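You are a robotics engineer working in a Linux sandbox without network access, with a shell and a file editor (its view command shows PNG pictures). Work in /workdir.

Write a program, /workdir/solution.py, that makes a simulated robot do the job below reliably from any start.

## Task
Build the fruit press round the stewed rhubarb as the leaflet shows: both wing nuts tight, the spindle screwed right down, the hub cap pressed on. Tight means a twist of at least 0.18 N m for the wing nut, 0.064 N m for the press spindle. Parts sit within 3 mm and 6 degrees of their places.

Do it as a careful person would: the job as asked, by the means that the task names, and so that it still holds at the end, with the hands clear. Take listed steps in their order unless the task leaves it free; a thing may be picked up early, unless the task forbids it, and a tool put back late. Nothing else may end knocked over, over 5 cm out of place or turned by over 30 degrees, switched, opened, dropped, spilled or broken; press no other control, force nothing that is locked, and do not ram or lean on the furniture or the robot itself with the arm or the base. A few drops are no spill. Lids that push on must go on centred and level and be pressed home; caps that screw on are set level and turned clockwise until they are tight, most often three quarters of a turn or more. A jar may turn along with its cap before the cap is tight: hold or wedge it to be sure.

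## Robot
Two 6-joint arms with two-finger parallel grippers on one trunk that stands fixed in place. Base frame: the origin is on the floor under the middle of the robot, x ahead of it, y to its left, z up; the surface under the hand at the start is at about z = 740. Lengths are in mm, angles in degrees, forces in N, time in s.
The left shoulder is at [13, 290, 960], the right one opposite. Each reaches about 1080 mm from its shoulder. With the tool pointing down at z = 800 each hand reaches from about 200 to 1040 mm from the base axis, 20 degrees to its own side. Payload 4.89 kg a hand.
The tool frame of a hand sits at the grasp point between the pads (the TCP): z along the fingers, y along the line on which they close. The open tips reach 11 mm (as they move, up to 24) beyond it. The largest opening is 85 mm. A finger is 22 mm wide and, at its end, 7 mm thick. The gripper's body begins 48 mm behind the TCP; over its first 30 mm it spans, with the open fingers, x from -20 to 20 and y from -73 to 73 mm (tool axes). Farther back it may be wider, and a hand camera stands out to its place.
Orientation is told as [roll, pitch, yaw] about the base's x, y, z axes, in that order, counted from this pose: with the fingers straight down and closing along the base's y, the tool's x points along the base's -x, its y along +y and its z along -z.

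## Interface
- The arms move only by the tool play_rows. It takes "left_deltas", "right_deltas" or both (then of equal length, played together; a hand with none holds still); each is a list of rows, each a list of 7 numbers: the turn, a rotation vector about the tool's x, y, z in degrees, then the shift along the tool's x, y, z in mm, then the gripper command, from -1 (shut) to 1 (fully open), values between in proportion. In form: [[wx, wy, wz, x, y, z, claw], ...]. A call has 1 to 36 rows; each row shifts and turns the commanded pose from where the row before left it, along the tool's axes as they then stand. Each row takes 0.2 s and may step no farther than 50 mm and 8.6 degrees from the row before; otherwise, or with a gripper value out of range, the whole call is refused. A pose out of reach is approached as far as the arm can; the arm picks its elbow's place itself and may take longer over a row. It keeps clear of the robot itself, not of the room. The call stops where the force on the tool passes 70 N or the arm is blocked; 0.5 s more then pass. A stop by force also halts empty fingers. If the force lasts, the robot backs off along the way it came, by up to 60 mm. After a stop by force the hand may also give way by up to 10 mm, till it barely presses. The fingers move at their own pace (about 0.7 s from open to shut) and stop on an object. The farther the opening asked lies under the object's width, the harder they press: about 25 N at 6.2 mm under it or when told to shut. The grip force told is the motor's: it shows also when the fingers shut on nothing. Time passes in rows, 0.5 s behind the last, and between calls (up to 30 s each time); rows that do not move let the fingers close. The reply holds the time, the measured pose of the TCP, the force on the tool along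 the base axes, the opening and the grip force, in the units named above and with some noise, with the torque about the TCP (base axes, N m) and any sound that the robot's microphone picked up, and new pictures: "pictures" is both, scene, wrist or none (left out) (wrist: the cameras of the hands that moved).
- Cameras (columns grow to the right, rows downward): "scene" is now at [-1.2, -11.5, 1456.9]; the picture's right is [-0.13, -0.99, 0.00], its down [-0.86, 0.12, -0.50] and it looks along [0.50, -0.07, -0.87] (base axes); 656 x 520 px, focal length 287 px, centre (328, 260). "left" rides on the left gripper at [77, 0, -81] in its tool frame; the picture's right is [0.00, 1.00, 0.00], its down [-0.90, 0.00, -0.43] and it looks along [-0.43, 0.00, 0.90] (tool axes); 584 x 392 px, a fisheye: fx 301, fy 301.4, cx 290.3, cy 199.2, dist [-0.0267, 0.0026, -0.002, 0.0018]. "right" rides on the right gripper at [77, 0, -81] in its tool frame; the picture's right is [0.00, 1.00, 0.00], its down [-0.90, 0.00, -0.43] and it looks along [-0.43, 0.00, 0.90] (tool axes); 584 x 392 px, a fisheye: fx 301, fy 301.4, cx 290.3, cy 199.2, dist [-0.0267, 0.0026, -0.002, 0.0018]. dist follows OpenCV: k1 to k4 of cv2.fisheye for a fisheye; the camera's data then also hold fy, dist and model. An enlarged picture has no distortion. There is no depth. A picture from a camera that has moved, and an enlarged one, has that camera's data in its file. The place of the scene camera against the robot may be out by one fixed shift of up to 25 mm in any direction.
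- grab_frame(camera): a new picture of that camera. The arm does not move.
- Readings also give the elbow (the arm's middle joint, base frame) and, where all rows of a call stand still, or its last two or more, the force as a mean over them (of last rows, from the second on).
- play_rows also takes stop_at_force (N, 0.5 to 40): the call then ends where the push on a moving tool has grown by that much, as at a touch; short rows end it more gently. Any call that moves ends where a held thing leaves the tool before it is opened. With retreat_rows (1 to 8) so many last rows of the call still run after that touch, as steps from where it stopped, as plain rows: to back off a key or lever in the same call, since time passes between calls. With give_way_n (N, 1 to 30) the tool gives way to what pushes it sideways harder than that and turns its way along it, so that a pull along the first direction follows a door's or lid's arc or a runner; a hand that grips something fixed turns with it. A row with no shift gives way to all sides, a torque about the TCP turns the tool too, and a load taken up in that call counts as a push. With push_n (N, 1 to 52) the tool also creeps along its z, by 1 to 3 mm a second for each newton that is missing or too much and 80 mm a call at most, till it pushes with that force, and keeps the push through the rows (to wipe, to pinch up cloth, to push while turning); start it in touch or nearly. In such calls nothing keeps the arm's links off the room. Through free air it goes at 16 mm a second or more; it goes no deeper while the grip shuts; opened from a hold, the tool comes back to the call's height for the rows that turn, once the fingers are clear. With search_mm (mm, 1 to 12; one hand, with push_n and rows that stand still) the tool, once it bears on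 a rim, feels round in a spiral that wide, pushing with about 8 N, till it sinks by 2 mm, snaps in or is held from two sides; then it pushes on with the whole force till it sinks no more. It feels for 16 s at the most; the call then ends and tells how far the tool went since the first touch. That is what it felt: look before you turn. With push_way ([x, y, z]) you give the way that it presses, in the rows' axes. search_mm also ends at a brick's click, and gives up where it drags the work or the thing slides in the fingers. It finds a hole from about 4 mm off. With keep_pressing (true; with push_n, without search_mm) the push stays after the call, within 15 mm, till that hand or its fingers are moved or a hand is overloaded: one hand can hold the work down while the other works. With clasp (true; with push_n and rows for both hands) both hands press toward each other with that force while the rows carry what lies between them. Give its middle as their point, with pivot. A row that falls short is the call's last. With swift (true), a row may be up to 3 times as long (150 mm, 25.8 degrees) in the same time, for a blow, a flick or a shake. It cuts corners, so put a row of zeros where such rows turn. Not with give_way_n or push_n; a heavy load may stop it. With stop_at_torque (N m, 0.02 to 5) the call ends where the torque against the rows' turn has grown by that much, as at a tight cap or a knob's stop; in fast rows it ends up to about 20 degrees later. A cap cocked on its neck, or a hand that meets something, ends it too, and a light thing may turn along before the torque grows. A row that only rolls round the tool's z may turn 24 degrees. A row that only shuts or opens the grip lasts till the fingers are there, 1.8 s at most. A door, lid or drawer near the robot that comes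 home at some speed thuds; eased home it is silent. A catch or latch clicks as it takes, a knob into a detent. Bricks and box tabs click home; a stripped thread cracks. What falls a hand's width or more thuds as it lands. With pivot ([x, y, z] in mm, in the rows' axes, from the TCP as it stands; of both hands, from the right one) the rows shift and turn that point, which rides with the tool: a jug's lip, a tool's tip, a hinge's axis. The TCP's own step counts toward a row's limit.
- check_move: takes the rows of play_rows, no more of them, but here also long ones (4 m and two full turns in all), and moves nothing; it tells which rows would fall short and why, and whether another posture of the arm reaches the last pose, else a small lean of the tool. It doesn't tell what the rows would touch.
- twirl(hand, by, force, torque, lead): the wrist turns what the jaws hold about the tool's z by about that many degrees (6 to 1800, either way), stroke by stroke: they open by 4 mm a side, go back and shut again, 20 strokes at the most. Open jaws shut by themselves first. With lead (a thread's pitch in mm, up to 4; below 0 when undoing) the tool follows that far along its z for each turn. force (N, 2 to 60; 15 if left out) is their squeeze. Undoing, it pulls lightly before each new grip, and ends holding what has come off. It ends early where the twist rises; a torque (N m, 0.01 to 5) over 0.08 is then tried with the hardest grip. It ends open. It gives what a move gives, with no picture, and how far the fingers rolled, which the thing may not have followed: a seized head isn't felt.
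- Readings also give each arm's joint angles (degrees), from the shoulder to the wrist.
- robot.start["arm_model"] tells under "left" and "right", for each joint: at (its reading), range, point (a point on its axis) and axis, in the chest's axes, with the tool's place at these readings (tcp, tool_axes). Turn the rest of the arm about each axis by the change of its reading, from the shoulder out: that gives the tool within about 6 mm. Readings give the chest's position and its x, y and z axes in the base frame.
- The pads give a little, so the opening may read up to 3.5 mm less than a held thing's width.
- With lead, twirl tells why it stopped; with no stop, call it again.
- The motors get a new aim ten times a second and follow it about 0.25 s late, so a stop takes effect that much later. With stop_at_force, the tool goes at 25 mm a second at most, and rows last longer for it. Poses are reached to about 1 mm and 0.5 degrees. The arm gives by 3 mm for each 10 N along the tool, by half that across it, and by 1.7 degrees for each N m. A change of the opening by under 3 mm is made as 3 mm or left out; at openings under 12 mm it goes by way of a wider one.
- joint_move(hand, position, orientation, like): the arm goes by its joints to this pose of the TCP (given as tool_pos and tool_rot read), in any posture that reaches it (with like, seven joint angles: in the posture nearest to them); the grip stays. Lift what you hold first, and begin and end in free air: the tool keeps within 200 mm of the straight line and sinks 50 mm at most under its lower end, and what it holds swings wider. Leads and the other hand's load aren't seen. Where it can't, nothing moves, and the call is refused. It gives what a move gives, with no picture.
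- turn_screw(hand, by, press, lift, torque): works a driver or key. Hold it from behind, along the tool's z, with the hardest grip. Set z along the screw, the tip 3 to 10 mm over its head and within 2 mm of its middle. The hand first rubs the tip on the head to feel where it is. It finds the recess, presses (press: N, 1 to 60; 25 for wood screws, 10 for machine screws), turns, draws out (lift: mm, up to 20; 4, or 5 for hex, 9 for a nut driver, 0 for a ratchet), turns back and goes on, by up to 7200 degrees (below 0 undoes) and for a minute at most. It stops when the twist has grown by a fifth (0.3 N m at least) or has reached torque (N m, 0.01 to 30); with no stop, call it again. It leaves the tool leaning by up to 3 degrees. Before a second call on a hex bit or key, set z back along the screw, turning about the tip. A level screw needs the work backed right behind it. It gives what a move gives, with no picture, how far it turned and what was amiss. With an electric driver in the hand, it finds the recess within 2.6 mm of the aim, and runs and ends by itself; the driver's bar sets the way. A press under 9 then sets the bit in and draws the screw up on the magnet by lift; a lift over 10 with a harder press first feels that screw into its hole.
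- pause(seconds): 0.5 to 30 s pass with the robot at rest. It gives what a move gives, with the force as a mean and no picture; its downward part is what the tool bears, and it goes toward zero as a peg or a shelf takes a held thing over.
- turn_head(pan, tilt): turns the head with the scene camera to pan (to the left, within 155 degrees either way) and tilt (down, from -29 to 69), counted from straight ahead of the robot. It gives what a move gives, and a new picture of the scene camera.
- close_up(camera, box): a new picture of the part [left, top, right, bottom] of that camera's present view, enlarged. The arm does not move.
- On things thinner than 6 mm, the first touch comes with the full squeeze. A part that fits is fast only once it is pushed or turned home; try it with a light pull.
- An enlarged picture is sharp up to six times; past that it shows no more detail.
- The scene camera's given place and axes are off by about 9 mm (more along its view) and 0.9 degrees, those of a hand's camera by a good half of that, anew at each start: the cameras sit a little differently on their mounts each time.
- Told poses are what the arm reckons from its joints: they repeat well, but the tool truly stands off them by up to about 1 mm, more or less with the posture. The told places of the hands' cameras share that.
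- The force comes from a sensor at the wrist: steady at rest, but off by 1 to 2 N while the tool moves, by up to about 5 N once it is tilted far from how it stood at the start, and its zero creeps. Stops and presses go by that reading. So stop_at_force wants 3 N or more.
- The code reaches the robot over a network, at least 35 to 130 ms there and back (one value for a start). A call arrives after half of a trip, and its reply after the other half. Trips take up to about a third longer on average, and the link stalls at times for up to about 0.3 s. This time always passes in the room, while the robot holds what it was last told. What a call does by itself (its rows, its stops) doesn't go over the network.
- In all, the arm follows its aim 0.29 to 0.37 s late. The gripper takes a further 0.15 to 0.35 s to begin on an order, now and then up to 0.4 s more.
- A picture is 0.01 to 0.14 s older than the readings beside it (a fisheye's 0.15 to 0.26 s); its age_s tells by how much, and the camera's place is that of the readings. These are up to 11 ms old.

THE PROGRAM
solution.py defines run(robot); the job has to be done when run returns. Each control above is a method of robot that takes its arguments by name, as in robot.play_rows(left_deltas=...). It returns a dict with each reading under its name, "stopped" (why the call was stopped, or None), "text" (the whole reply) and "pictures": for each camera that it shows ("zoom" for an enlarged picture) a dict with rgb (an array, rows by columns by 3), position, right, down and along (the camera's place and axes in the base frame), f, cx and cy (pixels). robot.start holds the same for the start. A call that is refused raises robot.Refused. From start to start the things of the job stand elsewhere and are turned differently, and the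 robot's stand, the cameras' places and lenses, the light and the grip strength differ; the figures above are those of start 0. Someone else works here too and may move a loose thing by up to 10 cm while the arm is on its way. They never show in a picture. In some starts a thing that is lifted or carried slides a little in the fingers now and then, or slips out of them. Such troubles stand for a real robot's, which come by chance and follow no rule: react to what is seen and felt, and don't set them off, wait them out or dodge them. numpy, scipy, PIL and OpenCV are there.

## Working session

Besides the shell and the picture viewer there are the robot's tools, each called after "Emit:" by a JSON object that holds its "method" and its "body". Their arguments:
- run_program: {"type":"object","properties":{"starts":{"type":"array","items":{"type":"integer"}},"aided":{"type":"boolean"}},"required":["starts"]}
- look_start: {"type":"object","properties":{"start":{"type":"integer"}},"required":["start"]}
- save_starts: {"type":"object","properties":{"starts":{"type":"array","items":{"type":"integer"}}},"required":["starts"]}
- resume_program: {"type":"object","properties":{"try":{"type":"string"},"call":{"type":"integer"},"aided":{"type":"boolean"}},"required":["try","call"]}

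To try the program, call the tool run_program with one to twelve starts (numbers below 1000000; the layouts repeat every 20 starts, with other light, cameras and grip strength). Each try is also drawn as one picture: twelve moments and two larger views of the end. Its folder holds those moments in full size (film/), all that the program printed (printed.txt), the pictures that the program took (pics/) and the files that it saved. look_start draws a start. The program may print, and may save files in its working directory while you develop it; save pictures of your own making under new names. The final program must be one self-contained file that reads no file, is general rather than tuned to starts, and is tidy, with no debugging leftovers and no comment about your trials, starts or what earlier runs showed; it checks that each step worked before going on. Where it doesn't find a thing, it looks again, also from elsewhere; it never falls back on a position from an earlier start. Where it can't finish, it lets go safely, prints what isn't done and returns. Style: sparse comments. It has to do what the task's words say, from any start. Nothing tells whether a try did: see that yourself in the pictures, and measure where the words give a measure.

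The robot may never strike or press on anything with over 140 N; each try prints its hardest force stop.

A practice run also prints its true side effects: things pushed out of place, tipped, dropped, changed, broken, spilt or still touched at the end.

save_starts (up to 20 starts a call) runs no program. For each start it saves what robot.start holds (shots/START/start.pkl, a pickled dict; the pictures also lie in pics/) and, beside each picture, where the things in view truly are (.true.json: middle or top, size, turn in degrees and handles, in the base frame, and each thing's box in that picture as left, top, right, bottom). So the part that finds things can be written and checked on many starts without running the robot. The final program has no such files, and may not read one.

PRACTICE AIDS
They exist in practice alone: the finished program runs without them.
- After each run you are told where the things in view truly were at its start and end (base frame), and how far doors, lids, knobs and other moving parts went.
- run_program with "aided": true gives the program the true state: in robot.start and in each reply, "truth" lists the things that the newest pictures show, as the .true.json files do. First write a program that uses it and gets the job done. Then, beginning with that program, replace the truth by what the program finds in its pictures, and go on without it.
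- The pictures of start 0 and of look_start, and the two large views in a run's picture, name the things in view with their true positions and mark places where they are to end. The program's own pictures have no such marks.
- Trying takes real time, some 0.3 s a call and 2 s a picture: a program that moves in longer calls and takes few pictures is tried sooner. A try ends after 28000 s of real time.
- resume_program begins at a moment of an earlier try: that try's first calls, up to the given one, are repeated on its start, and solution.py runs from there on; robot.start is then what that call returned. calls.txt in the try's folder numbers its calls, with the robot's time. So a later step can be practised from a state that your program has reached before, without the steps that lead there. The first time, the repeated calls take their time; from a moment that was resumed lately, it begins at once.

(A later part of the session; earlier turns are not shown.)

```bash
cd /workdir && cat src/10_geometry.py src/15_arm.py src/20_parts.py
```

```text
"""Builds the fruit press of the leaflet with two arms and their hand cameras."""
import functools
import itertools

import cv2
import numpy as np
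from scipy.spatial.transform import Rotation

X, Y, UP = np.eye(3)
DOWN = np.diag([-1.0, 1.0, -1.0])


# ---------------------------------------------------------------- geometry

def rot(axis, degrees):
    axis = np.eye(3)['xyz'.index(axis)] if isinstance(axis, str) else unit(axis)
    x, y, z = axis
    k = np.array([[0, -z, y], [z, 0, -x], [-y, x, 0]])
    a = np.radians(degrees)
    return np.eye(3) + np.sin(a) * k + (1 - np.cos(a)) * k @ k


def unit(v):
    v = np.asarray(v, float)
    return v / np.maximum(np.linalg.norm(v, axis=-1, keepdims=True), 1e-12)


def pose(p=(0, 0, 0), R=None):
    T = np.eye(4)
    T[:3, 3] = p
    if R is not None:
        T[:3, :3] = R
    return T


def flat(x, y, z, yaw=0.0):
    return pose((x, y, z), rot('z', yaw))


def inv(T):
    return pose(-T[:3, :3].T @ T[:3, 3], T[:3, :3].T)


def apply(T, P):
    return np.asarray(P, float) @ T[:3, :3].T + T[:3, 3]


def spread(T, P):
    """The points as each of the poses (n, 4, 4) carries them."""
    return P @ T[:, :3, :3].transpose(0, 2, 1) + T[:, None, :3, 3]


def shifted(T, d):
    T = np.array(T, float)
    T[..., :3, 3] += d
    return T


def backed(T, distance):
    return T @ pose((0, 0, -distance))


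def apart(A, B):
    """The distance and the angle between two poses."""
    cosine = (np.trace(A[:3, :3].T @ B[:3, :3]) - 1) / 2
    return np.linalg.norm(A[:3, 3] - B[:3, 3]), np.degrees(np.arccos(np.clip(cosine, -1, 1)))


def turned(T, degrees, centre, axis='z'):
    R = rot(axis, degrees)
    return pose(centre + R @ (T[:3, 3] - centre), R @ T[:3, :3])


def rotvec(R):
    return Rotation.from_matrix(R).as_rotvec(degrees=True)


def from_rotvec(v):
    return rot(v, np.linalg.norm(v)) if np.any(v) else np.eye(3)


def angle_between(a, b):
    return np.degrees(np.arccos(np.clip(unit(a) @ unit(b), -1, 1)))


def wrap(a, period=360.0):
    return (a + period / 2) % period - period / 2


def heading(v):
    return np.degrees(np.arctan2(v[1], v[0]))


def yaw_of(T):
    return heading(T[:3, 0])


def tilt_of(T):
    return angle_between(T[:3, 2], UP)


def lies(T):
    return T[2, 2] < 0.9


def swing(a, b):
    """The smallest rotation that takes direction a to direction b."""
    axis = np.cross(a, b)
    return rot(axis, angle_between(a, b)) if np.linalg.norm(axis) > 1e-9 else np.eye(3)


def line_samples(a, b, spacing):
    length = np.linalg.norm(b - a)
    n = max(1, int(round(length / spacing)))
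    inset = min(0.3, 1.0 / length)
    s = inset + (1 - 2 * inset) * (np.arange(n) + 0.5) / n
    return a + s[:, None] * (b - a), np.tile((b - a) / length, (n, 1))


class Prism:
    """A convex polygon (anticlockwise, in x and y) drawn out from z0 to z1."""

    def __init__(self, polygon, z0, z1, at=None, drawn=True):
        at = np.eye(4) if at is None else at
        polygon = np.asarray(polygon, float)
        n = len(polygon)
        self.corners = apply(at, np.vstack([np.c_[polygon, np.full(n, z)] for z in (z0, z1)]))
        side = np.roll(polygon, -1, 0) - polygon
        normals = np.vstack([unit(np.c_[side[:, 1], -side[:, 0], np.zeros(n)]), -UP, UP])
        self.normals = normals @ at[:3, :3].T
        self.offsets = np.sum(self.normals * self.corners[list(range(n)) + [0, n]], 1)
        self.lines = [line for i in range(n) for line in (
            (i, (i + 1) % n, i, n), (n + i, n + (i + 1) % n, i, n + 1), (i, n + i, i, (i - 1) % n))]
        self.drawn = drawn

    def distance(self, P):
        return (P @ self.normals.T - self.offsets).max(-1)

    def crossed(self, P, eye):
        height = P @ self.normals.T - self.offsets + 0.2
        rate = (eye - P) @ self.normals.T
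        t = -height / np.where(np.abs(rate) < 1e-9, 1e-9, rate)
        return np.where(rate < 0, t, 0).max(1).clip(0) < np.where(rate >= 0, t, 1).min(1).clip(None, 1)

    def edges(self, eye, spacing):
        facing = self.normals @ eye > self.offsets
        for a, b, f, g in self.lines:
            sharp = self.normals[f] @ self.normals[g] < 0.5
            if facing[f] != facing[g] or (facing[f] and sharp):
                yield line_samples(self.corners[a], self.corners[b], spacing)


def box(x, y, z0, z1, at=None, drawn=True):
    return Prism([(x[0], y[0]), (x[1], y[0]), (x[1], y[1]), (x[0], y[1])], z0, z1, at, drawn)


class Tube:
    """A cylinder along z, with or without a bore; marks are further (radius, z) circles on it."""

    def __init__(self, radius, z0, z1, bore=0.0, xy=(0, 0), marks=(), drawn=True):
        self.radius, self.bore, self.z0, self.z1 = radius, bore, z0, z1
        self.origin = np.array([*xy, 0.0])
        self.circles = [(r, z) for r in (radius, bore) if r for z in (z0, z1)] + list(marks)
        a = np.arange(16) * np.pi / 8
        ring = radius * np.c_[np.cos(a), np.sin(a)]
        self.corners = np.vstack([np.c_[ring, np.full(16, z)] for z in (z0, z1)]) + self.origin
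        self.drawn = drawn

    def distance(self, P):
        r = np.linalg.norm((P - self.origin)[..., :2], axis=-1)
        across = np.maximum(r - self.radius, self.bore - r if self.bore else -np.inf)
        along = np.maximum(self.z0 - P[..., 2], P[..., 2] - self.z1)
        return np.hypot(across.clip(0), along.clip(0)) + np.maximum(across, along).clip(None, 0)

    def crossed(self, P, eye):
        ray, P = eye - P, P - self.origin
        a = np.sum(ray[:, :2] ** 2, 1) + 1e-9
        b = np.sum(ray[:, :2] * P[:, :2], 1) / a

        def within(radius):
            half = np.sqrt((b * b - (np.sum(P[:, :2] ** 2, 1) - radius ** 2) / a).clip(0))
            return -b - half, -b + half

        rise = np.where(np.abs(ray[:, 2]) < 1e-9, 1e-9, ray[:, 2])
        ends = np.sort([(self.z0 + 0.2 - P[:, 2]) / rise, (self.z1 - 0.2 - P[:, 2]) / rise], 0)
        enter, leave = within(self.radius - 0.2)
        enter, leave = np.maximum(enter, ends[0]).clip(0), np.minimum(leave, ends[1]).clip(None, 1)
        if not self.bore:
            return enter < leave
        hollow = within(self.bore + 0.2)
        return (enter < leave) & ((enter < hollow[0]) | (leave > hollow[1]))

    def edges(self, eye, spacing):
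        for radius, z in self.circles:
            yield circle_samples(self.origin + z * UP, radius, spacing)
        eye = eye - self.origin
        reach = np.hypot(eye[0], eye[1])
        if reach > self.radius + 1 and self.z1 - self.z0 > 3:
            for sign in (-1, 1):
                a = np.arctan2(eye[1], eye[0]) + sign * np.arccos(self.radius / reach)
                foot = self.origin + self.radius * np.array([np.cos(a), np.sin(a), 0])
                yield line_samples(foot + self.z0 * UP, foot + self.z1 * UP, spacing)


class Ring(Tube):
    """A torus round z."""

    def __init__(self, radius, z, girth):
        super().__init__(radius + 0.7 * girth, z - 0.7 * girth, z + 0.7 * girth, radius - 0.7 * girth)
        self.core, self.girth = (z * UP, radius), girth
        self.corners = Tube(radius + girth, max(0, z - girth), z + girth).corners

    def edges(self, eye, spacing):
        P, tangent = circle_samples(*self.core, spacing)
        aside = self.girth * unit(np.cross(tangent, eye - P))
        return [(P + aside, tangent), (P - aside, tangent)]


def circle_samples(centre, radius, spacing):
    n = max(16, int(2 * np.pi * radius / spacing))
    a = 2 * np.pi * np.arange(n) / n
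    c, s, o = np.cos(a), np.sin(a), np.zeros(n)
    return centre + radius * np.c_[c, s, o], np.c_[-s, c, o]


class Shape:
    """Solids, and circles (x, y, z, radius) that show on them."""

    def __init__(self, solids, circles=(), spacing=1.5):
        self.solids, self.circles, self.spacing = solids, circles, spacing
        self.corners = np.vstack([s.corners for s in solids])
        self.middle = (self.corners.min(0) + self.corners.max(0)) / 2
        self.reach = np.linalg.norm(self.corners - self.middle, axis=1).max()

    def filling(self, step):
        spans = [np.arange(a + step / 2, b, step) for a, b in zip(self.corners.min(0), self.corners.max(0))]
        P = np.stack(np.meshgrid(*spans), -1).reshape(-1, 3)
        return P[self.distance(P) < 0] if len(P) else P

    def cloud(self):
        return np.vstack([self.corners, self.filling(max(4.0, self.reach / 10))])

    def inside(self):
        return self.filling(max(1.5, self.reach / 25))

    def distance(self, P):
        return np.min([s.distance(P) for s in self.solids], 0)

    def hides(self, P, eye):
        ray = unit(eye - P)
        near = np.linalg.norm(np.cross(self.middle - P, ray), axis=1) < self.reach
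        hidden = np.zeros(len(P), bool)
        if near.any():
            hidden[near] = np.any([s.crossed(P[near], eye) for s in self.solids], 0)
        return hidden

    def edges(self, eye):
        """Points and tangents of the edges that an eye sees."""
        found = [e for s in self.solids if s.drawn for e in s.edges(eye, self.spacing)]
        found += [circle_samples(np.array(c[:3], float), c[3], self.spacing) for c in self.circles]
        P, tangent = np.vstack([e[0] for e in found]), np.vstack([e[1] for e in found])
        seen = ~self.hides(P, eye)
        return P[seen], tangent[seen]


# ---------------------------------------------------------------- the arms' build

SIDE = {'left': 1, 'right': -1}
LENS = np.array([77.0, 0.0, -81.0])
GAZE = np.array([-0.4307, 0.0, 0.9024])
UPPER_ARM, FOREARM, WRIST_OFFSET, WRIST_LINK, TOOL_LENGTH = 425.0, 392.0, 134.0, 100.0, 242.0
JOINT_RANGE = np.array([[-170, 170], [-95, 112], [15, 156], [-66, 273], [30, 150], [-170, 170]])


def arm_base(hand):
    return np.array([60.0, 420.0 * SIDE[hand], 960.0])


def solve_arm(hand, T):
    """Joint angles and link points for tool poses (n, 4, 4); nan where they are out of reach."""
    s, base = SIDE[hand], arm_base(hand)
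    x, z = T[:, :3, 0], T[:, :3, 2]
    wrist = T[:, :3, 3] - TOOL_LENGTH * z
    d = wrist - base
    with np.errstate(invalid='ignore'):
        pan = np.arctan2(d[:, 1], d[:, 0]) + s * np.arcsin(WRIST_OFFSET / np.hypot(d[:, 0], d[:, 1]))
        ahead = np.c_[np.cos(pan), np.sin(pan), 0 * pan]
        across = np.c_[-np.sin(pan), np.cos(pan), 0 * pan]
        link = unit(np.cross(z, across))
        knuckle = wrist - WRIST_LINK * link
        out, up = np.sum((knuckle - base) * ahead, 1), knuckle[:, 2] - base[2]
        bend = np.arccos((out ** 2 + up ** 2 - UPPER_ARM ** 2 - FOREARM ** 2) / (2 * UPPER_ARM * FOREARM))
    lift = np.arctan2(out, up) - np.arctan2(FOREARM * np.sin(bend), UPPER_ARM + FOREARM * np.cos(bend))
    droop = np.arctan2(-link[:, 2], np.sum(link * ahead, 1))
    sway = np.pi / 2 + s * np.arcsin(np.sum(z * across, 1).clip(-1, 1))
    roll = -s * np.arctan2(np.sum(np.cross(-link, x) * z, 1), -np.sum(link * x, 1))
    q = np.degrees(np.c_[-s * pan, lift, bend, lift + bend - droop, sway, roll])
    elbow = base + UPPER_ARM * (np.sin(lift)[:, None] * ahead + np.cos(lift)[:, None] * UP)
    inward = -s * WRIST_OFFSET * across
    points = dict(shoulder=base + inward, upper_elbow=elbow + inward, elbow=elbow,
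                  forearm_end=knuckle - inward, knuckle=knuckle, wrist=wrist)
    return q, points


def tool_pose(hand, q):
    """The tool's pose at these joint angles."""
    s = SIDE[hand]
    droop, pan = q[1] + q[2] - q[3], rot('z', -s * q[0])
    wrist = (UPPER_ARM * rot('y', q[1])[:, 2] + FOREARM * rot('y', q[1] + q[2])[:, 2]
             + WRIST_LINK * rot('y', droop)[:, 0] - (0, s * WRIST_OFFSET, 0))
    R = pan @ rot('y', droop) @ rot('x', s * (q[4] - 90)) @ rot('z', s * q[5]) @ DOWN
    return pose(arm_base(hand) + pan @ wrist + TOOL_LENGTH * R[:, 2], R)


def segment_distance(P, a, b):
    ab = b - a
    t = (np.sum((P - a) * ab, -1) / np.sum(ab * ab, -1)).clip(0, 1)
    return np.linalg.norm(P - a - t[..., None] * ab, axis=-1)


def within_reach(hand, T, slack=0.0):
    """Which of the tool poses the arm takes without meeting a joint's end or its own upper arm."""
    q, points = solve_arm(hand, T)
    fine = np.all((q >= JOINT_RANGE[:, 0] - slack) & (q <= JOINT_RANGE[:, 1] + slack), 1)
    for P, room in ((points['wrist'], 235), (T[:, :3, 3], 170), (T[:, :3, 3] + T[:, :3, :3] @ LENS, 125)):
        fine &= segment_distance(P, points['shoulder'], points['upper_elbow']) > room - 3 * slack
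    return fine


@functools.lru_cache(None)
def hand_spheres(opening):
    """The gripper and its camera as spheres (x, y, z, radius) in the tool's frame."""
    y, z = opening / 2, reach_of_tips(opening)
    knuckle = np.array([52 + opening / 12, -65 - opening / 3.5])
    finger = [(x, y + 3.5, z - back, 3.5) for x in (-7.5, 0, 7.5) for back in (3.5, 9, 15, 22, 30)]
    finger += [(x, y + out, z - 0.5, 0.5) for x in (-10.5, 10.5) for out in (0.5, 6.5)]
    finger += [(x, y + out, z - back, 4.5) for x in (-3, 3) for out, back in ((8, 17), (10.5, 22), (11.5, 28))]
    finger += [(x, y + out, z - back, 8) for x in (-6, 6) for out, back in ((7, 33), (15, 43), (24, 52))]
    finger += [(x, *point, 14) for x in (-8, 8) for point in (knuckle, (knuckle + (y + 20, z - 56)) / 2)]
    body = [(0, side, -67, 21) for side in (-20, 0, 20)] + [(0, 0, -back, 43) for back in (100, 130, 160)]
    body += [(-45, side, -back, 24) for side in (-15, 15) for back in (95, 120)]
    body += [(55, 0, -100, 22), (84, -10, -88, 22), (84, 10, -88, 22)]
    return np.array(finger + [(x, -y, z, r) for x, y, z, r in finger] + body)


def arm_spheres(hand, T, opening):
    """Middles (n, m, 3) and radii of spheres that cover the hand, the wrist and the forearm."""
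    local, p = hand_spheres(round(opening)), solve_arm(hand, T)[1]
    links = [(p['wrist'] + 45 * T[:, :3, 2], 48), (p['wrist'], 62), ((p['wrist'] + p['knuckle']) / 2, 50),
             (p['knuckle'], 62), ((p['knuckle'] + p['forearm_end']) / 2, 50), (p['forearm_end'], 62)]
    links += [(p['forearm_end'] + share * (p['elbow'] - p['forearm_end']), 55) for share in (0.2, 0.4, 0.6)]
    middles = np.concatenate([spread(T, local[:, :3]), np.stack([P for P, _ in links], 1)], 1)
    return middles, np.r_[local[:, 3], [radius for _, radius in links]]


# ---------------------------------------------------------------- the parts, as measured on the kit

TABLE_HEIGHT, MAT_THICKNESS = 740.0, 9.0
PLATE_TOP, PAN_FLOOR, RHUBARB, SHOULDER, STUD_TOP = 24.0, 28.0, 73.0, 126.0, 181.5
POST, BLOCK_OFFSET = 100.0, 20.0
UPRIGHT, LYING, FLIPPED = np.eye(3), rot('x', 90), rot('x', 180)
ROUND = 0


def arc(radius, angles):
    return radius * np.c_[np.cos(np.radians(angles)), np.sin(np.radians(angles))]


def spun(degrees):
    return pose(R=rot('z', degrees))


def level_ways(headings):
    return np.c_[arc(1, headings), np.zeros(len(headings))]


ANY = level_ways(range(0, 180, 15))
LEANS = (0, 12, 24, 36, 48, 60)


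class Pinch:
    """A place for the pads: its middle, the lines on which they may close, and how deep the tips go.

    The pads may lean and stand aside by the amounts given. On a part that lies askew they reach
    deeper, to both ends of the span. A rough pinch serves only to move the part to a better place.
    """

    def __init__(self, middle, ways, width, depths, cost=0, leans=LEANS, asides=(0, 4, 7), span=0, rough=False):
        self.middle, self.ways = np.array(middle, float), np.vstack([ways, np.negative(ways)])
        self.width, self.depths, self.cost, self.span, self.rough = width, depths, cost, span, rough
        self.leans, self.asides = ({*values, *np.negative(values)} for values in (leans, asides))


class Kind:
    """A sort of part. period: its symmetry about z; rests: how it may be found lying; drop: how far it may fall."""

    def __init__(self, name, colour, shape, period=ROUND, pinches=(), rests=(UPRIGHT,), reversible=False, drop=2.5):
        self.name, self.colour, self.shape, self.period = name, colour, shape, period
        self.pinches, self.rests, self.reversible, self.drop = pinches, rests, reversible, drop

    def resting(self, R, xy, ground):
        """The pose with this orientation, its middle over xy and its lowest point on the ground."""
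        middle = R @ self.shape.middle
        return pose((*(xy - middle[:2]), ground - (self.shape.corners @ R[2]).min()), R)

    def turns(self, rest, step):
        """The orientations that look different while it lies that way."""
        span = self.period if abs(rest[2, 2]) > 0.9 else 180 if self.reversible else 360
        n = max(1, int(np.ceil(span / step)))
        return [rot('z', span * i / n) @ rest for i in range(n)]

    def flipped(self, T):
        return T @ turned(np.eye(4), 180, self.shape.middle, 'x')

    def likenesses(self, T, step=15):
        """The poses in which the part looks as it does at T."""
        ways = [T, self.flipped(T)] if self.reversible else [T]
        return np.array([way @ spun(a) for way in ways for a in range(0, 360, self.period or step)])


def wall_pinches(radius, z, width, depth, step):
    return [Pinch(radius * way + z * UP, way, width, [depth], 0, (0, 12), [0]) for way in level_ways(range(0, 360, step))]


def bar_pinches(y, z, width, offset):
    plain = [Pinch((x, y, z), Y, width, (7, 5, 3, 1), abs(x), asides=[0]) for x in (0, -offset, offset)]
    return plain + [Pinch((0, y, z + 3), Y, width, [3], 30, LEANS[2:], [7])]


WING = [(7.5, 1.3), (15.4, 4.1), (20.8, 13.1), (20, 21.6), (14.6, 21.7), (7.5, 11.4)]

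MAT = Kind('mat', 'blue', Shape([box((-410.4, 410.4), (-163.8, 163.8), -MAT_THICKNESS, 0)], spacing=6), 180)
LEAFLET = Kind('leaflet', 'grey', Shape([box((-219, 219), (0, 310), -2, 0, pose(R=rot('x', 53)))], spacing=6), 360)
EASEL = Kind('room round the leaflet', None, Shape(
    [Prism([(-16, 0), (260, 0), (200, 260), (178, 260)], -234, 234, pose(R=rot('z', 90) @ LYING))]))
BASE = Kind('base', 'red', Shape(
    [box((-120, 120), (-85, 85), 3, 19.5), box((-115, 115), (-80, 80), 0, PLATE_TOP, drawn=False)]
    + [box((75, 88), (-3, 3), PLATE_TOP, 32, spun(a), drawn=False) for a in range(45, 360, 90)]
    + [tube for x in (-POST, POST) for tube in (
        Tube(12, PLATE_TOP, 28.7, xy=(x, 0), drawn=False), Tube(7.5, 19, 122, xy=(x, 0)),
        Tube(8, 120, 125.6, xy=(x, 0), drawn=False), Tube(3.8, 125, 179.3, xy=(x, 0)))],
    [(x, 0, z, r) for x in (-POST, POST) for z, r in ((28.7, 12), (125.6, 8))], 2.5), 180)
STAND = Kind('spindle stand', 'wood', Shape([box((-20, 20), (-20, 20), 0, 32)], [(0, 0, 32, 7.7)]), 90)
REST = Kind('washer rest', 'wood', Shape([box((-22, 22), (-5, 5), 0, 8)], spacing=1), 180)
PAN = Kind('juice pan', 'grey', Shape(
    [Tube(74.3, 0, 24, 71), Tube(71, 0, 4, drawn=False)]
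    + [box((56.5, 60), (-3.5, 3.5), 4, 10, spun(a)) for a in range(0, 360, 60)], spacing=2),
    60, wall_pinches(72.6, 16, 4, 8, 30))
BASKET = Kind('basket', 'warm', Shape(
    [box((48.5, 55.2), (-6.7, 6.7), 0, 75, spun(a)) for a in range(0, 360, 20)]
    + [Tube(48.5, 0, 45, drawn=False)], spacing=4), 20, wall_pinches(51.8, 62, 6.5, 11, 20))
BOARD = Kind('half-round board', 'wood', Shape(
    [Prism(arc(46, np.linspace(1.3, 178.7, 13)), 0, 12), box((-32.7, 32.7), (13, 27), 12, 31)], spacing=2),
    360, bar_pinches(20, 23, 14, 12))
BLOCK = Kind('pressing block', 'brown', Shape([box((-40, 40), (-10, 10), 0, 20)]),
             180, bar_pinches(0, 11, 20, 15))
PAD = Kind('pressure pad', 'black', Shape([Tube(29, 0, 14, marks=[(8, 14)])]),
           ROUND, [Pinch((0, 0, 7), ANY, 58, (4.5, 3, 1.5))])
COLLAR = Kind('spacer collar', 'black', Shape([Tube(11, 0, 24, 5)], spacing=1),
              ROUND, [Pinch((0, 0, 12), ANY, 22, (7, 5, 3))], (UPRIGHT, LYING), True)
BEAM = Kind('cross beam', 'red', Shape(
    [box((-118, 118), (-17, 17), 0, 20)],
    [(0, 0, 20, 13), (0, 0, 20, 7), (POST, 0, 20, 4.7), (-POST, 0, 20, 4.7)], 2),
    180, bar_pinches(0, 11, 34, 15))
WASHER = Kind('washer', 'mirror', Shape([Tube(12, 0, 3, 4.7)], spacing=1),
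              ROUND, [Pinch((0, 0, 1.5), ANY, 24, (3, 1.3), leans=[0])], reversible=True, drop=4.5)
NUT = Kind('wing nut', 'gold', Shape(
    [Tube(8.25, 0, 12.2, 5)] + [Prism(WING, -1.6, 1.6, pose(R=rot('z', a) @ LYING)) for a in (0, 180)], spacing=1),
    180, [Pinch((0, 0, 17), X, 41.5, (8, 7, 6, 5, 4, 3, 2, 1.3), 0, [0], (0, 2, 4), 41.5),
          Pinch((0, 0, 14), X, 41.5, (5, 3.5, 2), 60, LEANS[:4], span=41.5, rough=True),
          Pinch((0, 0, 9), UP, 19, (6, 3, -2.5), 0, LEANS[:4], (0, 3), rough=True)], (UPRIGHT, LYING, rot('x', 123)))
SPINDLE = Kind('spindle', 'mirror', Shape(
    [Tube(3.9, 0, 14.5), Tube(5.3, 14.5, 49.6), Tube(15.1, 49.6, 65.8), Tube(4.9, 65.8, 94.8)], spacing=1),
    ROUND, [Pinch((0, 0, 58), ANY, 30, (7, 5, 3), asides=(0, 4)),
            Pinch((0, 0, 35), ANY, 13, (6, 4), 20, (0, 24), (0, 4), rough=True),
            Pinch((0, 0, 80), ANY, 10, (6, 4), 40, (0, 24), (0, 4), rough=True)], (UPRIGHT, LYING))
WHEEL = Kind('hand wheel', 'black', Shape(
    [Tube(13, 0, 21.7, 5.3), Ring(37.8, 4.9, 4.7)]
    + [box((13, 33.2), (-2.75, 2.75), 2.3, 7.6, spun(a)) for a in range(0, 360, 60)]),
    60, [Pinch((0, 0, 16), ANY, 26, (5, 3.5), leans=LEANS[:3])])
CAP = Kind('hub cap', 'gold', Shape([Tube(11, 0, 13.4)], spacing=1),
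           ROUND, [Pinch((0, 0, 7), ANY, 22, (4.5, 3, 1.5))], (UPRIGHT, LYING))
KIT = {PAN: 1, BASKET: 1, BEAM: 1, WHEEL: 1, PAD: 1, BOARD: 2, BLOCK: 2, STAND: 1, SPINDLE: 1,
       WASHER: 2, CAP: 1, NUT: 2, COLLAR: 2, REST: 2}


class Thing:
    def __init__(self, kind, T):
        self.kind, self.shape, self.T = kind, kind.shape, T
        self.fitted = False

    @property
    def middle(self):
        return apply(self.T, self.shape.middle)

    @property
    def top(self):
        return apply(self.T, self.shape.corners)[:, 2].max()

    @property
    def bottom(self):
        return apply(self.T, self.shape.corners)[:, 2].min()

    def distance(self, P):
        return self.shape.distance(apply(inv(self.T), P))


def reach_of_tips(opening):
    """How far the finger tips stand beyond the TCP: they swing forward as they shut."""
    return np.sqrt(57.5 ** 2 - (opening / 2 - 5.5) ** 2) - 33


def finger_outline(opening):
    """One finger as convex polygons in the tool's y and z, each with its half width."""
    y, z = opening / 2, reach_of_tips(opening)
    knuckle = (55 + opening / 12, -63 - opening / 3.5)
    return [([(y, z), (y, z - 38), (y + 7, z - 38), (y + 7, z)], 11),
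            ([(y + 7, z - 12.5), (y + 7, z - 40), (y + 19, z - 40), (y + 15.5, z - 20), (y + 12.5, z - 12.5)], 8),
            ([(y + 7, z - 18), (y + 7, z - 50), (y + 32, z - 52), (y + 14, z - 34)], 13.5),
            ([(y + 2, z - 40), (6, -80), (knuckle[0] + 7, knuckle[1] - 8), (knuckle[0] + 7, knuckle[1] + 4),
              (y + 32, z - 48)], 19.5)]


@functools.lru_cache(None)
def fingers(opening):
    side_view = np.array([[0.0, 0, 1], [1, 0, 0], [0, 1, 0]])
    solids = [Prism(polygon, -half, half, pose(R=rot('z', a) @ side_view))
              for a in (0, 180) for polygon, half in finger_outline(opening)]
    return Shape(solids + [box((-20, 20), (-30, 30), -80, -48), Tube(38, -150, -70)])
```

```bash
cd /workdir && cat src/30_vision.py src/35_detect.py src/36_scene.py src/40_bench.py
```

```text
# ---------------------------------------------------------------- seeing

class View:
    """A picture, with the (shape, pose) pairs that may hide things in it. The mount applies on every use."""

    def __init__(self, picture, tool, mount, gripper=()):
        self.rgb = picture['rgb']
        self.image = cv2.GaussianBlur(self.rgb.astype(np.float32), (0, 0), 0.9)
        self.tool, self.mount, self.gripper, self.blockers = tool, mount, list(gripper), []
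        u, _, vt = np.linalg.svd(np.c_[picture['right'], picture['down'], picture['along']])
        self.in_tool = inv(tool) @ pose(picture['position'], u @ vt)
        self.f = np.array([picture['f'], picture.get('fy', picture['f'])])
        self.centre = np.array([picture['cx'], picture['cy']]) - 0.5
        self.dist = picture['dist'] if picture.get('model') == 'fisheye' else None
        self.size = np.array(self.rgb.shape[1::-1])
        self.charts = {}

    @property
    def frame(self):
        return self.tool @ self.mount @ self.in_tool

    @property
    def eye(self):
        return self.frame[:3, 3]

    def project(self, P):
        c = apply(inv(self.frame), P)
        if self.dist is None:
            return self.centre + self.f * c[..., :2] / c[..., 2:].clip(1e-3)
        r = np.linalg.norm(c[..., :2], axis=-1, keepdims=True).clip(1e-9)
        theta = np.arctan2(r, c[..., 2:])
        bent = theta * (1 + sum(k * theta ** (2 * i + 2) for i, k in enumerate(self.dist)))
        return self.centre + self.f * c[..., :2] / r * bent

    def scale(self, p):
        """Pixels to a millimetre at the point p."""
        return self.f[0] / np.linalg.norm(p - self.eye)

    def shows(self, P, margin=3):
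        uv = self.project(P)
        seen = np.all((uv > margin) & (uv < self.size - 1 - margin), 1)
        for shape, T in self.gripper + self.blockers:
            back = inv(T)
            seen[seen] = ~shape.hides(apply(back, P[seen]), apply(back, self.eye))
        return seen

    def sample(self, uv, image=None):
        uv = np.asarray(uv, np.float32)
        grid = uv if uv.ndim == 3 else uv[None]
        image = self.image if image is None else image
        out = cv2.remap(image, grid[..., 0], grid[..., 1], cv2.INTER_LINEAR, borderMode=cv2.BORDER_REPLICATE)
        return out if uv.ndim == 3 else out[0]

    def outline(self, shape, T):
        """Visible edge points, their pixels, normals, and the pixels moved along these for each mm."""
        P, tangent = shape.edges(apply(inv(T), self.eye))
        P, tangent = apply(T, P), tangent @ T[:3, :3].T
        uv = self.project(P)
        slope = np.stack([self.project(P + 0.1 * e) - uv for e in np.eye(3)], -1) / 0.1
        along = np.einsum('nij,nj->ni', slope, tangent)
        keep = self.shows(P) & (np.linalg.norm(along, axis=1) > 0.25 * self.scale(T[:3, 3]))
        normal = unit(along[keep][:, ::-1] * [1, -1])
        return P[keep], uv[keep], normal, slope[keep]

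    def edge_offsets(self, uv, normal, reach):
        """How far along each normal the likeliest edge lies, and how clear it is (0 to 1)."""
        step = max(1.0, reach / 10)
        n = int(np.ceil(reach / step)) + 2
        s = np.arange(-n, n + 1) * step
        along = normal[:, ::-1] * [1, -1]
        line = uv[:, None] + s[None, :, None] * normal[:, None]
        profile = np.mean([self.sample(line + k * along[:, None]) for k in (-3, -1.5, 0, 1.5, 3)], 0)
        level = profile.mean(2)
        rise = np.linalg.norm(profile[:, 2:] - profile[:, :-2], axis=2) / (level[:, 1:-1] + 40)
        left, mid, right = rise[:, :-2], rise[:, 1:-1], rise[:, 2:]
        clear = ((mid - 0.025) / (mid + 0.06)).clip(0) * (mid >= left) * (mid > right)
        best = np.argmax(clear * np.exp(-0.5 * (s[2:-2] / (0.7 * reach)) ** 2), 1)
        i = np.arange(len(uv))
        a, b, c = left[i, best], mid[i, best], right[i, best]
        between = (0.5 * (a - c) / np.minimum(a - 2 * b + c, -1e-9)).clip(-0.5, 0.5)
        return s[2:-2][best] + step * between, clear[i, best]

    def edges_met(self, shape, T, shifts, blur):
        """For each shift and outline point, how strong an edge runs there (0 to 1); blur in mm."""
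        sigma = max(1.0, round(2 * blur * self.scale(T[:3, 3])) / 2)
        if sigma not in self.charts:
            image = cv2.GaussianBlur(self.image, (0, 0), sigma)
            gain = sigma / (image.mean(2, keepdims=True) + 40) / 8
            gx, gy = cv2.Sobel(image, -1, 1, 0) * gain, cv2.Sobel(image, -1, 0, 1) * gain
            self.charts[sigma] = np.dstack([(gx * gx).sum(2), 2 * (gx * gy).sum(2), (gy * gy).sum(2)])
        _, uv, normal, slope = (a[::len(a) // 200 + 1] for a in self.outline(shape, T))
        if len(uv) == 0:
            return np.zeros((len(shifts), 0))
        t = self.sample(uv + (slope @ shifts.T).transpose(2, 0, 1), self.charts[sigma])
        nx, ny = normal.T.astype(np.float32)
        across = t[..., 0] * nx * nx + t[..., 1] * nx * ny + t[..., 2] * ny * ny
        strength = np.sqrt((2.5 * across - 1.5 * (t[..., 0] + t[..., 2])).clip(0))
        return strength / (strength + 0.04)


def among(views, things):
    for view in views:
        view.blockers = [(thing.shape, thing.T) for thing in things]
    return views


def nudged(T, d, centre):
    """T shifted by d[:3] and turned by d[3:] (radians) about a centre."""
    R = from_rotvec(np.degrees(d[3:]))
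    return pose(centre + d[:3] + R @ (T[:3, 3] - centre), R @ T[:3, :3])


def edge_terms(view, shape, T, reach):
    """Edge points, mm of edge shift for each mm of their motion, the shifts seen, and weights."""
    P, uv, normal, slope = view.outline(shape, T)
    if len(P) == 0:
        return np.zeros((0, 3)), np.zeros((0, 3)), np.zeros(0), np.zeros(0)
    scale = view.scale(apply(T, shape.middle))
    offset, clear = view.edge_offsets(uv, normal, max(2.0, reach * scale))
    return P, np.einsum('ni,nij->nj', normal, slope) / scale, offset / scale, clear


def robust_step(J, miss, weight, stiffness, strain, reach):
    """Least squares with Cauchy weights, under springs that are already strained."""
    d = np.zeros(J.shape[1])
    for k in range(5):
        width = reach * (0.6, 0.4, 0.3, 0.25, 0.25)[k]
        w = weight / (1 + ((miss - J @ d) / width) ** 2)
        d = np.linalg.solve(J.T @ (J * w[:, None]) + stiffness, J.T @ (w * miss) - stiffness @ strain)
    return d


def fit(views, shape, T, slack, reaches=(2.5, 1.6, 1.0, 0.7), axes=np.eye(3), anchor=None):
    """Refines a pose on the edges: (support, pose). slack: the shifts (mm) and turns it may take on the axes."""
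    anchor = T if anchor is None else anchor
    frame = np.kron(np.eye(2), axes)
    stiffness = frame @ np.diag(np.r_[slack[:3], np.radians(slack[3:])] ** -2.0) @ frame.T
    for reach in reaches:
        centre = apply(T, shape.middle)
        P, pull, miss, weight = map(np.concatenate, zip(*[edge_terms(v, shape, T, reach) for v in views]))
        strain = np.r_[centre - apply(anchor, shape.middle), np.radians(rotvec(T[:3, :3] @ anchor[:3, :3].T))]
        J = np.c_[pull, np.cross(P - centre, pull)]
        T = nudged(T, robust_step(J, miss, weight, stiffness, strain, reach), centre)
    return support(views, shape, T), T


def best_of(scored):
    return max(scored, key=lambda pair: pair[0])


def support(views, shape, T, within=0.5):
    """The share of the visible edges that the pictures bear out."""
    hits = []
    for view in views:
        near = max(within, 1.0 / view.scale(T[:3, 3]))
        _, _, miss, clear = edge_terms(view, shape, T, near * 1.3)
        hits.append((np.abs(miss) < near) * (clear * 3).clip(0, 1))
    hits = np.concatenate(hits)
    return hits.sum() / max(len(hits), 25)


def search(views, shape, poses, shifts, blur):
    """Each of the poses under the best of the shifts (rows of mm), by the edges met: (score, pose), best first."""
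    found = []
    for T in poses:
        met = np.hstack([view.edges_met(shape, T, shifts, blur) for view in views])
        if met.shape[1] >= 10:
            score = met.mean(1)
            found.append((score.max(), shifted(T, shifts[score.argmax()])))
    return sorted(found, key=lambda f: -f[0])


def grid(reach, step, a=(1, 0, 0), b=(0, 1, 0)):
    s = np.arange(-reach, reach + 1e-6, step)
    return np.array([i * np.asarray(a, float) + j * np.asarray(b, float) for i in s for j in s])


def calibrate(mount, sights, reaches, height_slack):
    """Fits a camera's mount, in place, together with the level things [shape, pose, views] it saw."""
    n = len(sights)
    slack = np.r_[np.tile([50, 50, height_slack, 0.002, 0.002, 1], n), [6, 6, 6], [0.012] * 3]
    for reach in reaches:
        rows = []
        for i, (shape, T, views) in enumerate(sights):
            for view in views:
                P, pull, miss, weight = edge_terms(view, shape, T, reach)
                J = np.zeros((len(P), 6 * n + 6))
                J[:, 6 * i:6 * i + 6] = np.c_[pull, np.cross(P - T[:3, 3], pull)]
                local, lever = pull @ view.tool[:3, :3], apply(inv(view.tool), P) - LENS
                J[:, -6:] = -np.c_[local, np.cross(lever, local)]
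                rows.append((J, miss, weight))
        strain = np.zeros(6 * n + 6)
        strain[-6:] = np.r_[apply(mount, LENS) - LENS, np.radians(rotvec(mount[:3, :3]))]
        for i, (_, T, _) in enumerate(sights):
            strain[6 * i + 3:6 * i + 6] = np.cross(UP, T[:3, 2])
        d = robust_step(*map(np.concatenate, zip(*rows)), np.diag(slack ** -2.0), strain, reach)
        mount[:] = nudged(mount, d[-6:], LENS)
        for i, sight in enumerate(sights):
            sight[1] = nudged(sight[1], d[6 * i:6 * i + 6], sight[1][:3, 3])


MAT_COLOUR = np.array([83.0, 98.0, 120.0])
OPEN = (-999, 999)
COLOURS = {
    'red': ((-20, 11), (0.45, 2), (30, 999)), 'brown': ((5, 27), (0.22, 0.7), (30, 150)),
    'wood': ((21, 39), (0.35, 2), (70, 999)), 'warm': ((-25, 39), (0.25, 2), (30, 999)),
    'gold': ((37, 80), (0.2, 2), (30, 999)), 'blue': ((-170, -120), (0.18, 2), (30, 999)),
    'black': (OPEN, (-1, 0.24), (-99, 95)), 'grey': (OPEN, (-1, 0.19), (55, 999)),
    'mirror': (OPEN, (-1, 0.3), (45, 999))}


def band(x, low, high, soft):
    return (np.minimum(x - low, high - x) / soft + 0.5).clip(0, 1)


def colour_map(view, colour):
    """How well each pixel has that colour, with the blue mat as the white balance."""
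    image = view.image
    blue = image[(image[..., 2] > 1.2 * image[..., 0]) & (image[..., 2] > 35)]
    reference = np.median(blue, 0) if len(blue) > 0.03 * image[..., 0].size else MAT_COLOUR
    h, s, v = cv2.split(cv2.cvtColor((image * MAT_COLOUR / reference).astype(np.float32), cv2.COLOR_RGB2HSV))
    hue, saturation, value = COLOURS[colour]
    match = band(wrap(h), *hue, 6) * band(s, *saturation, 0.1) * band(v, *value, 70 if colour == 'black' else 24)
    if colour == 'gold':
        match = np.maximum(match, band(image[..., 1], 232, 999, 20))
    if colour == 'mirror':
        width = int(40 * view.scale(view.eye * [1, 1, 0] + TABLE_HEIGHT * UP)) * 2 + 1
        surround = cv2.medianBlur(view.rgb, min(width, 255)).astype(np.float32)
        change = np.log((image + 10) / (surround + 10))
        match *= (5 * np.ptp(change, axis=2) + 2 * np.abs(change.mean(2)) - 0.3).clip(0, 1)
    return match.astype(np.float32)


def template(kind, R, cell):
    """A kernel that weighs the part's outline from above against a strip round it."""
    n = int(kind.shape.reach / cell) + 5
    x, y = np.mgrid[-n:n + 1, -n:n + 1] * cell
    P = np.c_[x.ravel(), y.ravel(), np.full(x.size, -kind.shape.reach)] @ R + kind.shape.middle
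    inside = kind.shape.hides(P, kind.shape.middle + 1e4 * R[2]).reshape(x.shape).astype(np.uint8)
    strip = cv2.dilate(inside, np.ones((9, 9))) - cv2.dilate(inside, np.ones((3, 3)))
    return (inside / inside.sum() - strip / strip.sum()).astype(np.float32)


def blobs(views, kind, rest, low, high, z, prior=lambda P: 1):
    """Places between low and high where the colour has the part's outline, best first: (score, orientation, xy)."""
    cell = max(2.0, kind.shape.reach / 35)
    x, y = np.mgrid[low[0]:high[0]:cell, low[1]:high[1]:cell]
    P = np.c_[x.ravel(), y.ravel(), np.full(x.size, z)]
    total, weight = np.zeros(len(P)), np.full(len(P), 1e-6)
    for view in views:
        seen = cv2.erode(view.shows(P).reshape(x.shape).astype(np.uint8), np.ones((3, 3))).ravel() > 0
        if seen.any():
            steep = unit(view.eye - P[seen])[:, 2] ** 6
            uv = view.project(P).reshape(*x.shape, 2)
            if kind.colour not in view.charts:
                view.charts[kind.colour] = colour_map(view, kind.colour)
            total[seen] += steep * view.sample(uv, view.charts[kind.colour]).ravel()[seen]
            weight[seen] += steep
    chart = (prior(P) * total / weight).reshape(x.shape).astype(np.float32)
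    turns = kind.turns(rest, min(20, 600 / kind.shape.reach))
    scores = np.array([cv2.filter2D(chart, -1, template(kind, R, cell)) for R in turns])
    best = scores.max(0)
    while best.max() > 0.12:
        i = np.unravel_index(best.argmax(), best.shape)
        yield best[i], turns[scores[:, i[0], i[1]].argmax()], np.array([x[i], y[i]])
        best[np.hypot(x - x[i], y - y[i]) < max(12, 0.5 * kind.shape.reach)] = 0


def sharpest(views, p):
    """The views that show the point, the steepest and nearest first."""
    return sorted((v for v in views if v.shows(p[None], 10)[0]),
                  key=lambda v: -v.scale(p) * unit(v.eye - p)[2] ** 2)


def settle(views, kind, T, reach, turn):
    """Searches round a rough pose on the edges, then fits it: pairs (support, pose)."""
    shape, middle = kind.shape, apply(T, kind.shape.middle)
    views = (sharpest(views, middle) or views)[:3]
    if tilt_of(T) < 20 and kind.period <= 60:
        turn = kind.period / 2
    yaws = np.arange(-turn, turn + 1, min(4.0, 150 / shape.reach))
    poses = [turned(T, a, middle) for a in yaws]
    starts = search(views, shape, poses, grid(reach, reach / 8), reach / 12)[:1]
    if starts and len(views) > 1:
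        layers = np.vstack([grid(reach, reach / 8) + rise * UP for rise in (-9, -4.5, 4.5, 9)])
        starts += search(views, shape, [starts[0][1]], layers, reach / 12)
    return [fit(views, shape, T, np.array([3, 3, 3, 3, 3, 4.0]), (3, 2, 1.5, 1))
            for score, T in starts if score > 0.9 * starts[0][0]]


def find_base(view):
    """The base in a picture of the scene camera, whose height is known only roughly: (support, pose)."""
    level = TABLE_HEIGHT + MAT_THICKNESS
    fits = [(0.0, None)]
    for _, R, xy in itertools.islice(blobs([view], BASE, UPRIGHT, (180, -600), (1100, 600), level + PLATE_TOP), 2):
        T = BASE.resting(R if R[0, 1] > 0 else rot('z', 180) @ R, xy, level)
        ray = unit(view.eye - T[:3, 3])
        poses = [shifted(T @ spun(a), d * ray) for a in range(-6, 7, 2) for d in range(-45, 46, 15)]
        fits += [fit([view], BASE.shape, T, np.array([20, 20, 20, 0.1, 0.1, 5]), (8, 6, 4, 3))
                 for _, T in search([view], BASE.shape, poses, grid(24, 2), 2)[:3]]
    return best_of(fits)


def find_mat(view, base):
    middle = base[:2, 3]
    _, R, xy = next(blobs([view], MAT, UPRIGHT, middle - 600, middle + 600, base[2, 3]), (0, UPRIGHT, middle))
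    T = pose((*xy, base[2, 3]), R if R[0, 1] > 0 else rot('z', 180) @ R)
    T = search([view], MAT.shape, [T @ spun(a) for a in (-1, 0, 1)], grid(15, 3), 3)[0][1]
    return fit([view], MAT.shape, T, np.array([10, 10, 2, 0.3, 0.3, 3]), (8, 6, 4))


def find_leaflet(view, mat):
    poses = [mat @ flat(x, y, -MAT_THICKNESS, a)
             for x in range(-250, 251, 50) for y in (200, 250, 300) for a in range(-30, 31, 3)]
    return best_of([fit([view], LEAFLET.shape, T, np.array([20, 20, 1, 0.3, 0.3, 5]), (10, 8, 6, 4))
                    for _, T in search([view], LEAFLET.shape, poses, grid(24, 3), 3)[:5]])


# ---------------------------------------------------------------- the bench

class Trouble(Exception):
    """Something went wrong that a new look may mend."""


def slab(x, y, z, T=np.eye(4)):
    return Thing(Kind('room', None, Shape([box(x, y, *z)])), T)


def clearance(points, radii, things):
    """For each set of spheres (n, m, 3), the gap to the nearest of the things, up to 50 mm."""
    gaps = np.full(points.shape[:2], 50.0)
    radii = np.broadcast_to(radii, gaps.shape)
    for thing in things:
        corners = apply(thing.T, thing.shape.corners)
        outside = np.maximum(corners.min(0) - points, points - corners.max(0)).max(-1)
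        near = outside - radii < gaps.min(1, keepdims=True)
        if near.any():
            gaps[near] = np.minimum(gaps[near], thing.distance(points[near]) - radii[near])
    return gaps.min(1)


class Bench:
    """What is known of the table and of the things on it."""

    def __init__(self):
        self.floor = [slab((-300, 1500), (-1500, 1500), (0, TABLE_HEIGHT))]
        self.room = [slab((-300, 165), (-650, 650), (0, 785))]
        self.unseen = [slab((165, 1500), (-1500, 1500), (0, 990))]
        self.things, self.mistakes, self.misgrips = [], [], []
        self.base = self.mat = None

    @property
    def level(self):
        return self.mat.T[2, 3]

    def all_of(self, kind):
        return [thing for thing in self.things if thing.kind is kind]

    def others(self, *left_out):
        return [thing for thing in self.things if thing not in left_out]

    def obstacles(self, *left_out):
        return self.others(*left_out) + self.room + self.unseen

    def ground(self, xy):
        """The height of what a loose part would rest on there."""
        line = np.c_[np.tile(xy, (220, 1)), self.level + np.arange(-20, 200)]
        carriers = self.floor + [thing for thing in self.things if thing.fitted or thing.kind is REST]
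        return line[np.min([thing.distance(line) for thing in carriers], 0) < 0.5, 2].max()

    def trust(self, kind, P):
        """Parts lie on the blue mat or near it; off it, bright steel and wood are easily mistaken."""
        off = (np.abs(apply(inv(self.mat.T), P)[:, :2]) - MAT.shape.corners.max(0)[:2]).max(1)
        beside = 0 if kind in (STAND, REST) else 0.4 if kind.colour == 'mirror' else 1
        return np.where(off < -3, 1, beside / (1 + ((off - kind.shape.reach).clip(0) / 90) ** 2))

    def clashes(self, kind, T, former=None):
        """Whether the foot of such a part at T would lie inside something else."""
        P = apply(T, kind.shape.inside)
        foot = P[P[:, 2] < P[:, 2].min() + 8]
        return any(np.mean(other.distance(foot) < 1) > 0.2 for other in self.obstacles(former)
                   if {kind, other.kind} not in ({SPINDLE, STAND}, {WASHER, REST}))

    def credit(self, kind, T, former):
        """Low for a pose that floats or is sunk in, or where a near look has found nothing."""
        P = apply(T, kind.shape.cloud)
        sunk = -min(top.distance(P).min() for top in self.floor)
        afloat = min(other.distance(P).min() for other in self.floor + self.others(former))
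        afloat -= REST.shape.corners[:, 2].max() if kind is WASHER else 0
        doubts = sum(k is kind and np.linalg.norm(p - T[:3, 3]) < 20 for k, p in self.mistakes)
        return 0.4 ** doubts / (1 + (max(sunk, afloat, 0) / 7) ** 2)

    def detect(self, views, kind, low, high, count=1, former=None):
        """Likely poses of a part between low and high, the best first: (score, pose)."""
        found, level = [], former.bottom if former else self.level
        for rest in kind.rests:
            height = apply(kind.resting(rest, np.zeros(2), 0), kind.shape.cloud)[:, 2].max()
            spots = blobs(views, kind, rest, low, high, level + max(12, 0.7 * height), lambda P: self.trust(kind, P))
            laid = ((match, kind.resting(R, xy, self.ground(xy))) for match, R, xy in spots)
            for match, T in itertools.islice((x for x in laid if not self.clashes(kind, x[1], former)),
                                             count + (6 if kind is COLLAR else 3)):
                ends = [0] if abs(T[2, 2]) > 0.9 or kind.reversible else [0, 180]
                for start in [turned(T, a, apply(T, kind.shape.cloud.mean(0))) for a in ends]:
                    found += [(share * np.sqrt(match) * self.credit(kind, T, former), T)
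                              for share, T in settle(views, kind, start, 12, 9)]
        return sorted(found, key=lambda f: -f[0])

    def take_stock(self, views):
        """Finds all loose things anew, the large ones first."""
        self.things, self.unseen = [thing for thing in self.things if thing.fitted], []
        self.mat.T = fit(among(views, self.obstacles()), MAT.shape, self.mat.T,
                         np.array([10, 10, 0.05, 0.01, 0.01, 2]), (10, 6, 4, 2))[1]
        corners = apply(self.mat.T, MAT.shape.corners)[:, :2]
        low, high = corners.min(0) - (60, 130), corners.max(0) + (90, 100)
        for kind, count in KIT.items():
            missing = count - len(self.all_of(kind))
            for score, T in self.detect(among(views, self.obstacles()), kind, low, high, missing) if missing else []:
                if score > 0.12 and len(self.all_of(kind)) < count and not self.clashes(kind, T):
                    self.things.append(Thing(kind, T))

    def seated(self, thing):
        """The thing's pose, set level and down on its ground where it nearly is so."""
        T, tilt = thing.T, tilt_of(thing.T)
        if 0 < tilt < min(6, 180 / thing.shape.reach):
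            T = turned(T, tilt, thing.middle, np.cross(T[:3, 2], UP))
        grounds = self.floor + (self.all_of(REST) if thing.kind is WASHER else [])
        P = apply(T, thing.shape.cloud)
        lowest = min(top.distance(P + 3 * UP).min() for top in grounds) - 3
        return shifted(T, -lowest * UP) if abs(lowest) < 2.5 else thing.T

    def neighbours(self, thing, reach):
        """The loose things within reach of this one, the nearest first."""
        P = apply(thing.T, thing.shape.cloud)
        gaps = {other: other.distance(P).min() for other in self.others(thing) if not other.fitted}
        return sorted((other for other in gaps if gaps[other] < reach), key=gaps.get)

    def lying_on(self, thing):
        P = np.vstack([apply(thing.T, thing.shape.cloud) + rise * UP for rise in (3, 8, 15)])
        return [other for other in self.neighbours(thing, 15)
                if other.middle[2] > thing.middle[2] and other.distance(P).min() < -1.5]

    def free_spots(self, thing, count=8):
        """Places on the mat with room for the thing and the hand, roomy and near ones first."""
        local, limit = grid(400, 20), MAT.shape.corners.max(0)[:2] - thing.shape.reach - 10
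        spots = apply(self.mat.T, local[np.all(np.abs(local[:, :2]) < limit, 1)])
        room = clearance(spots[:, None] + 5 * UP, thing.shape.reach, self.obstacles(thing))
        handy = np.min([np.linalg.norm((spots - arm_base(hand))[:, :2], axis=1) for hand in SIDE], 0) > 350
        found = []
        for i in np.argsort(np.linalg.norm(spots - thing.middle, axis=1) - 12 * room):
            if handy[i] and room[i] > 12 and len(found) < count and all(np.linalg.norm(spots[i] - p) > 45 for p in found):
                found.append(spots[i])
        return found
```

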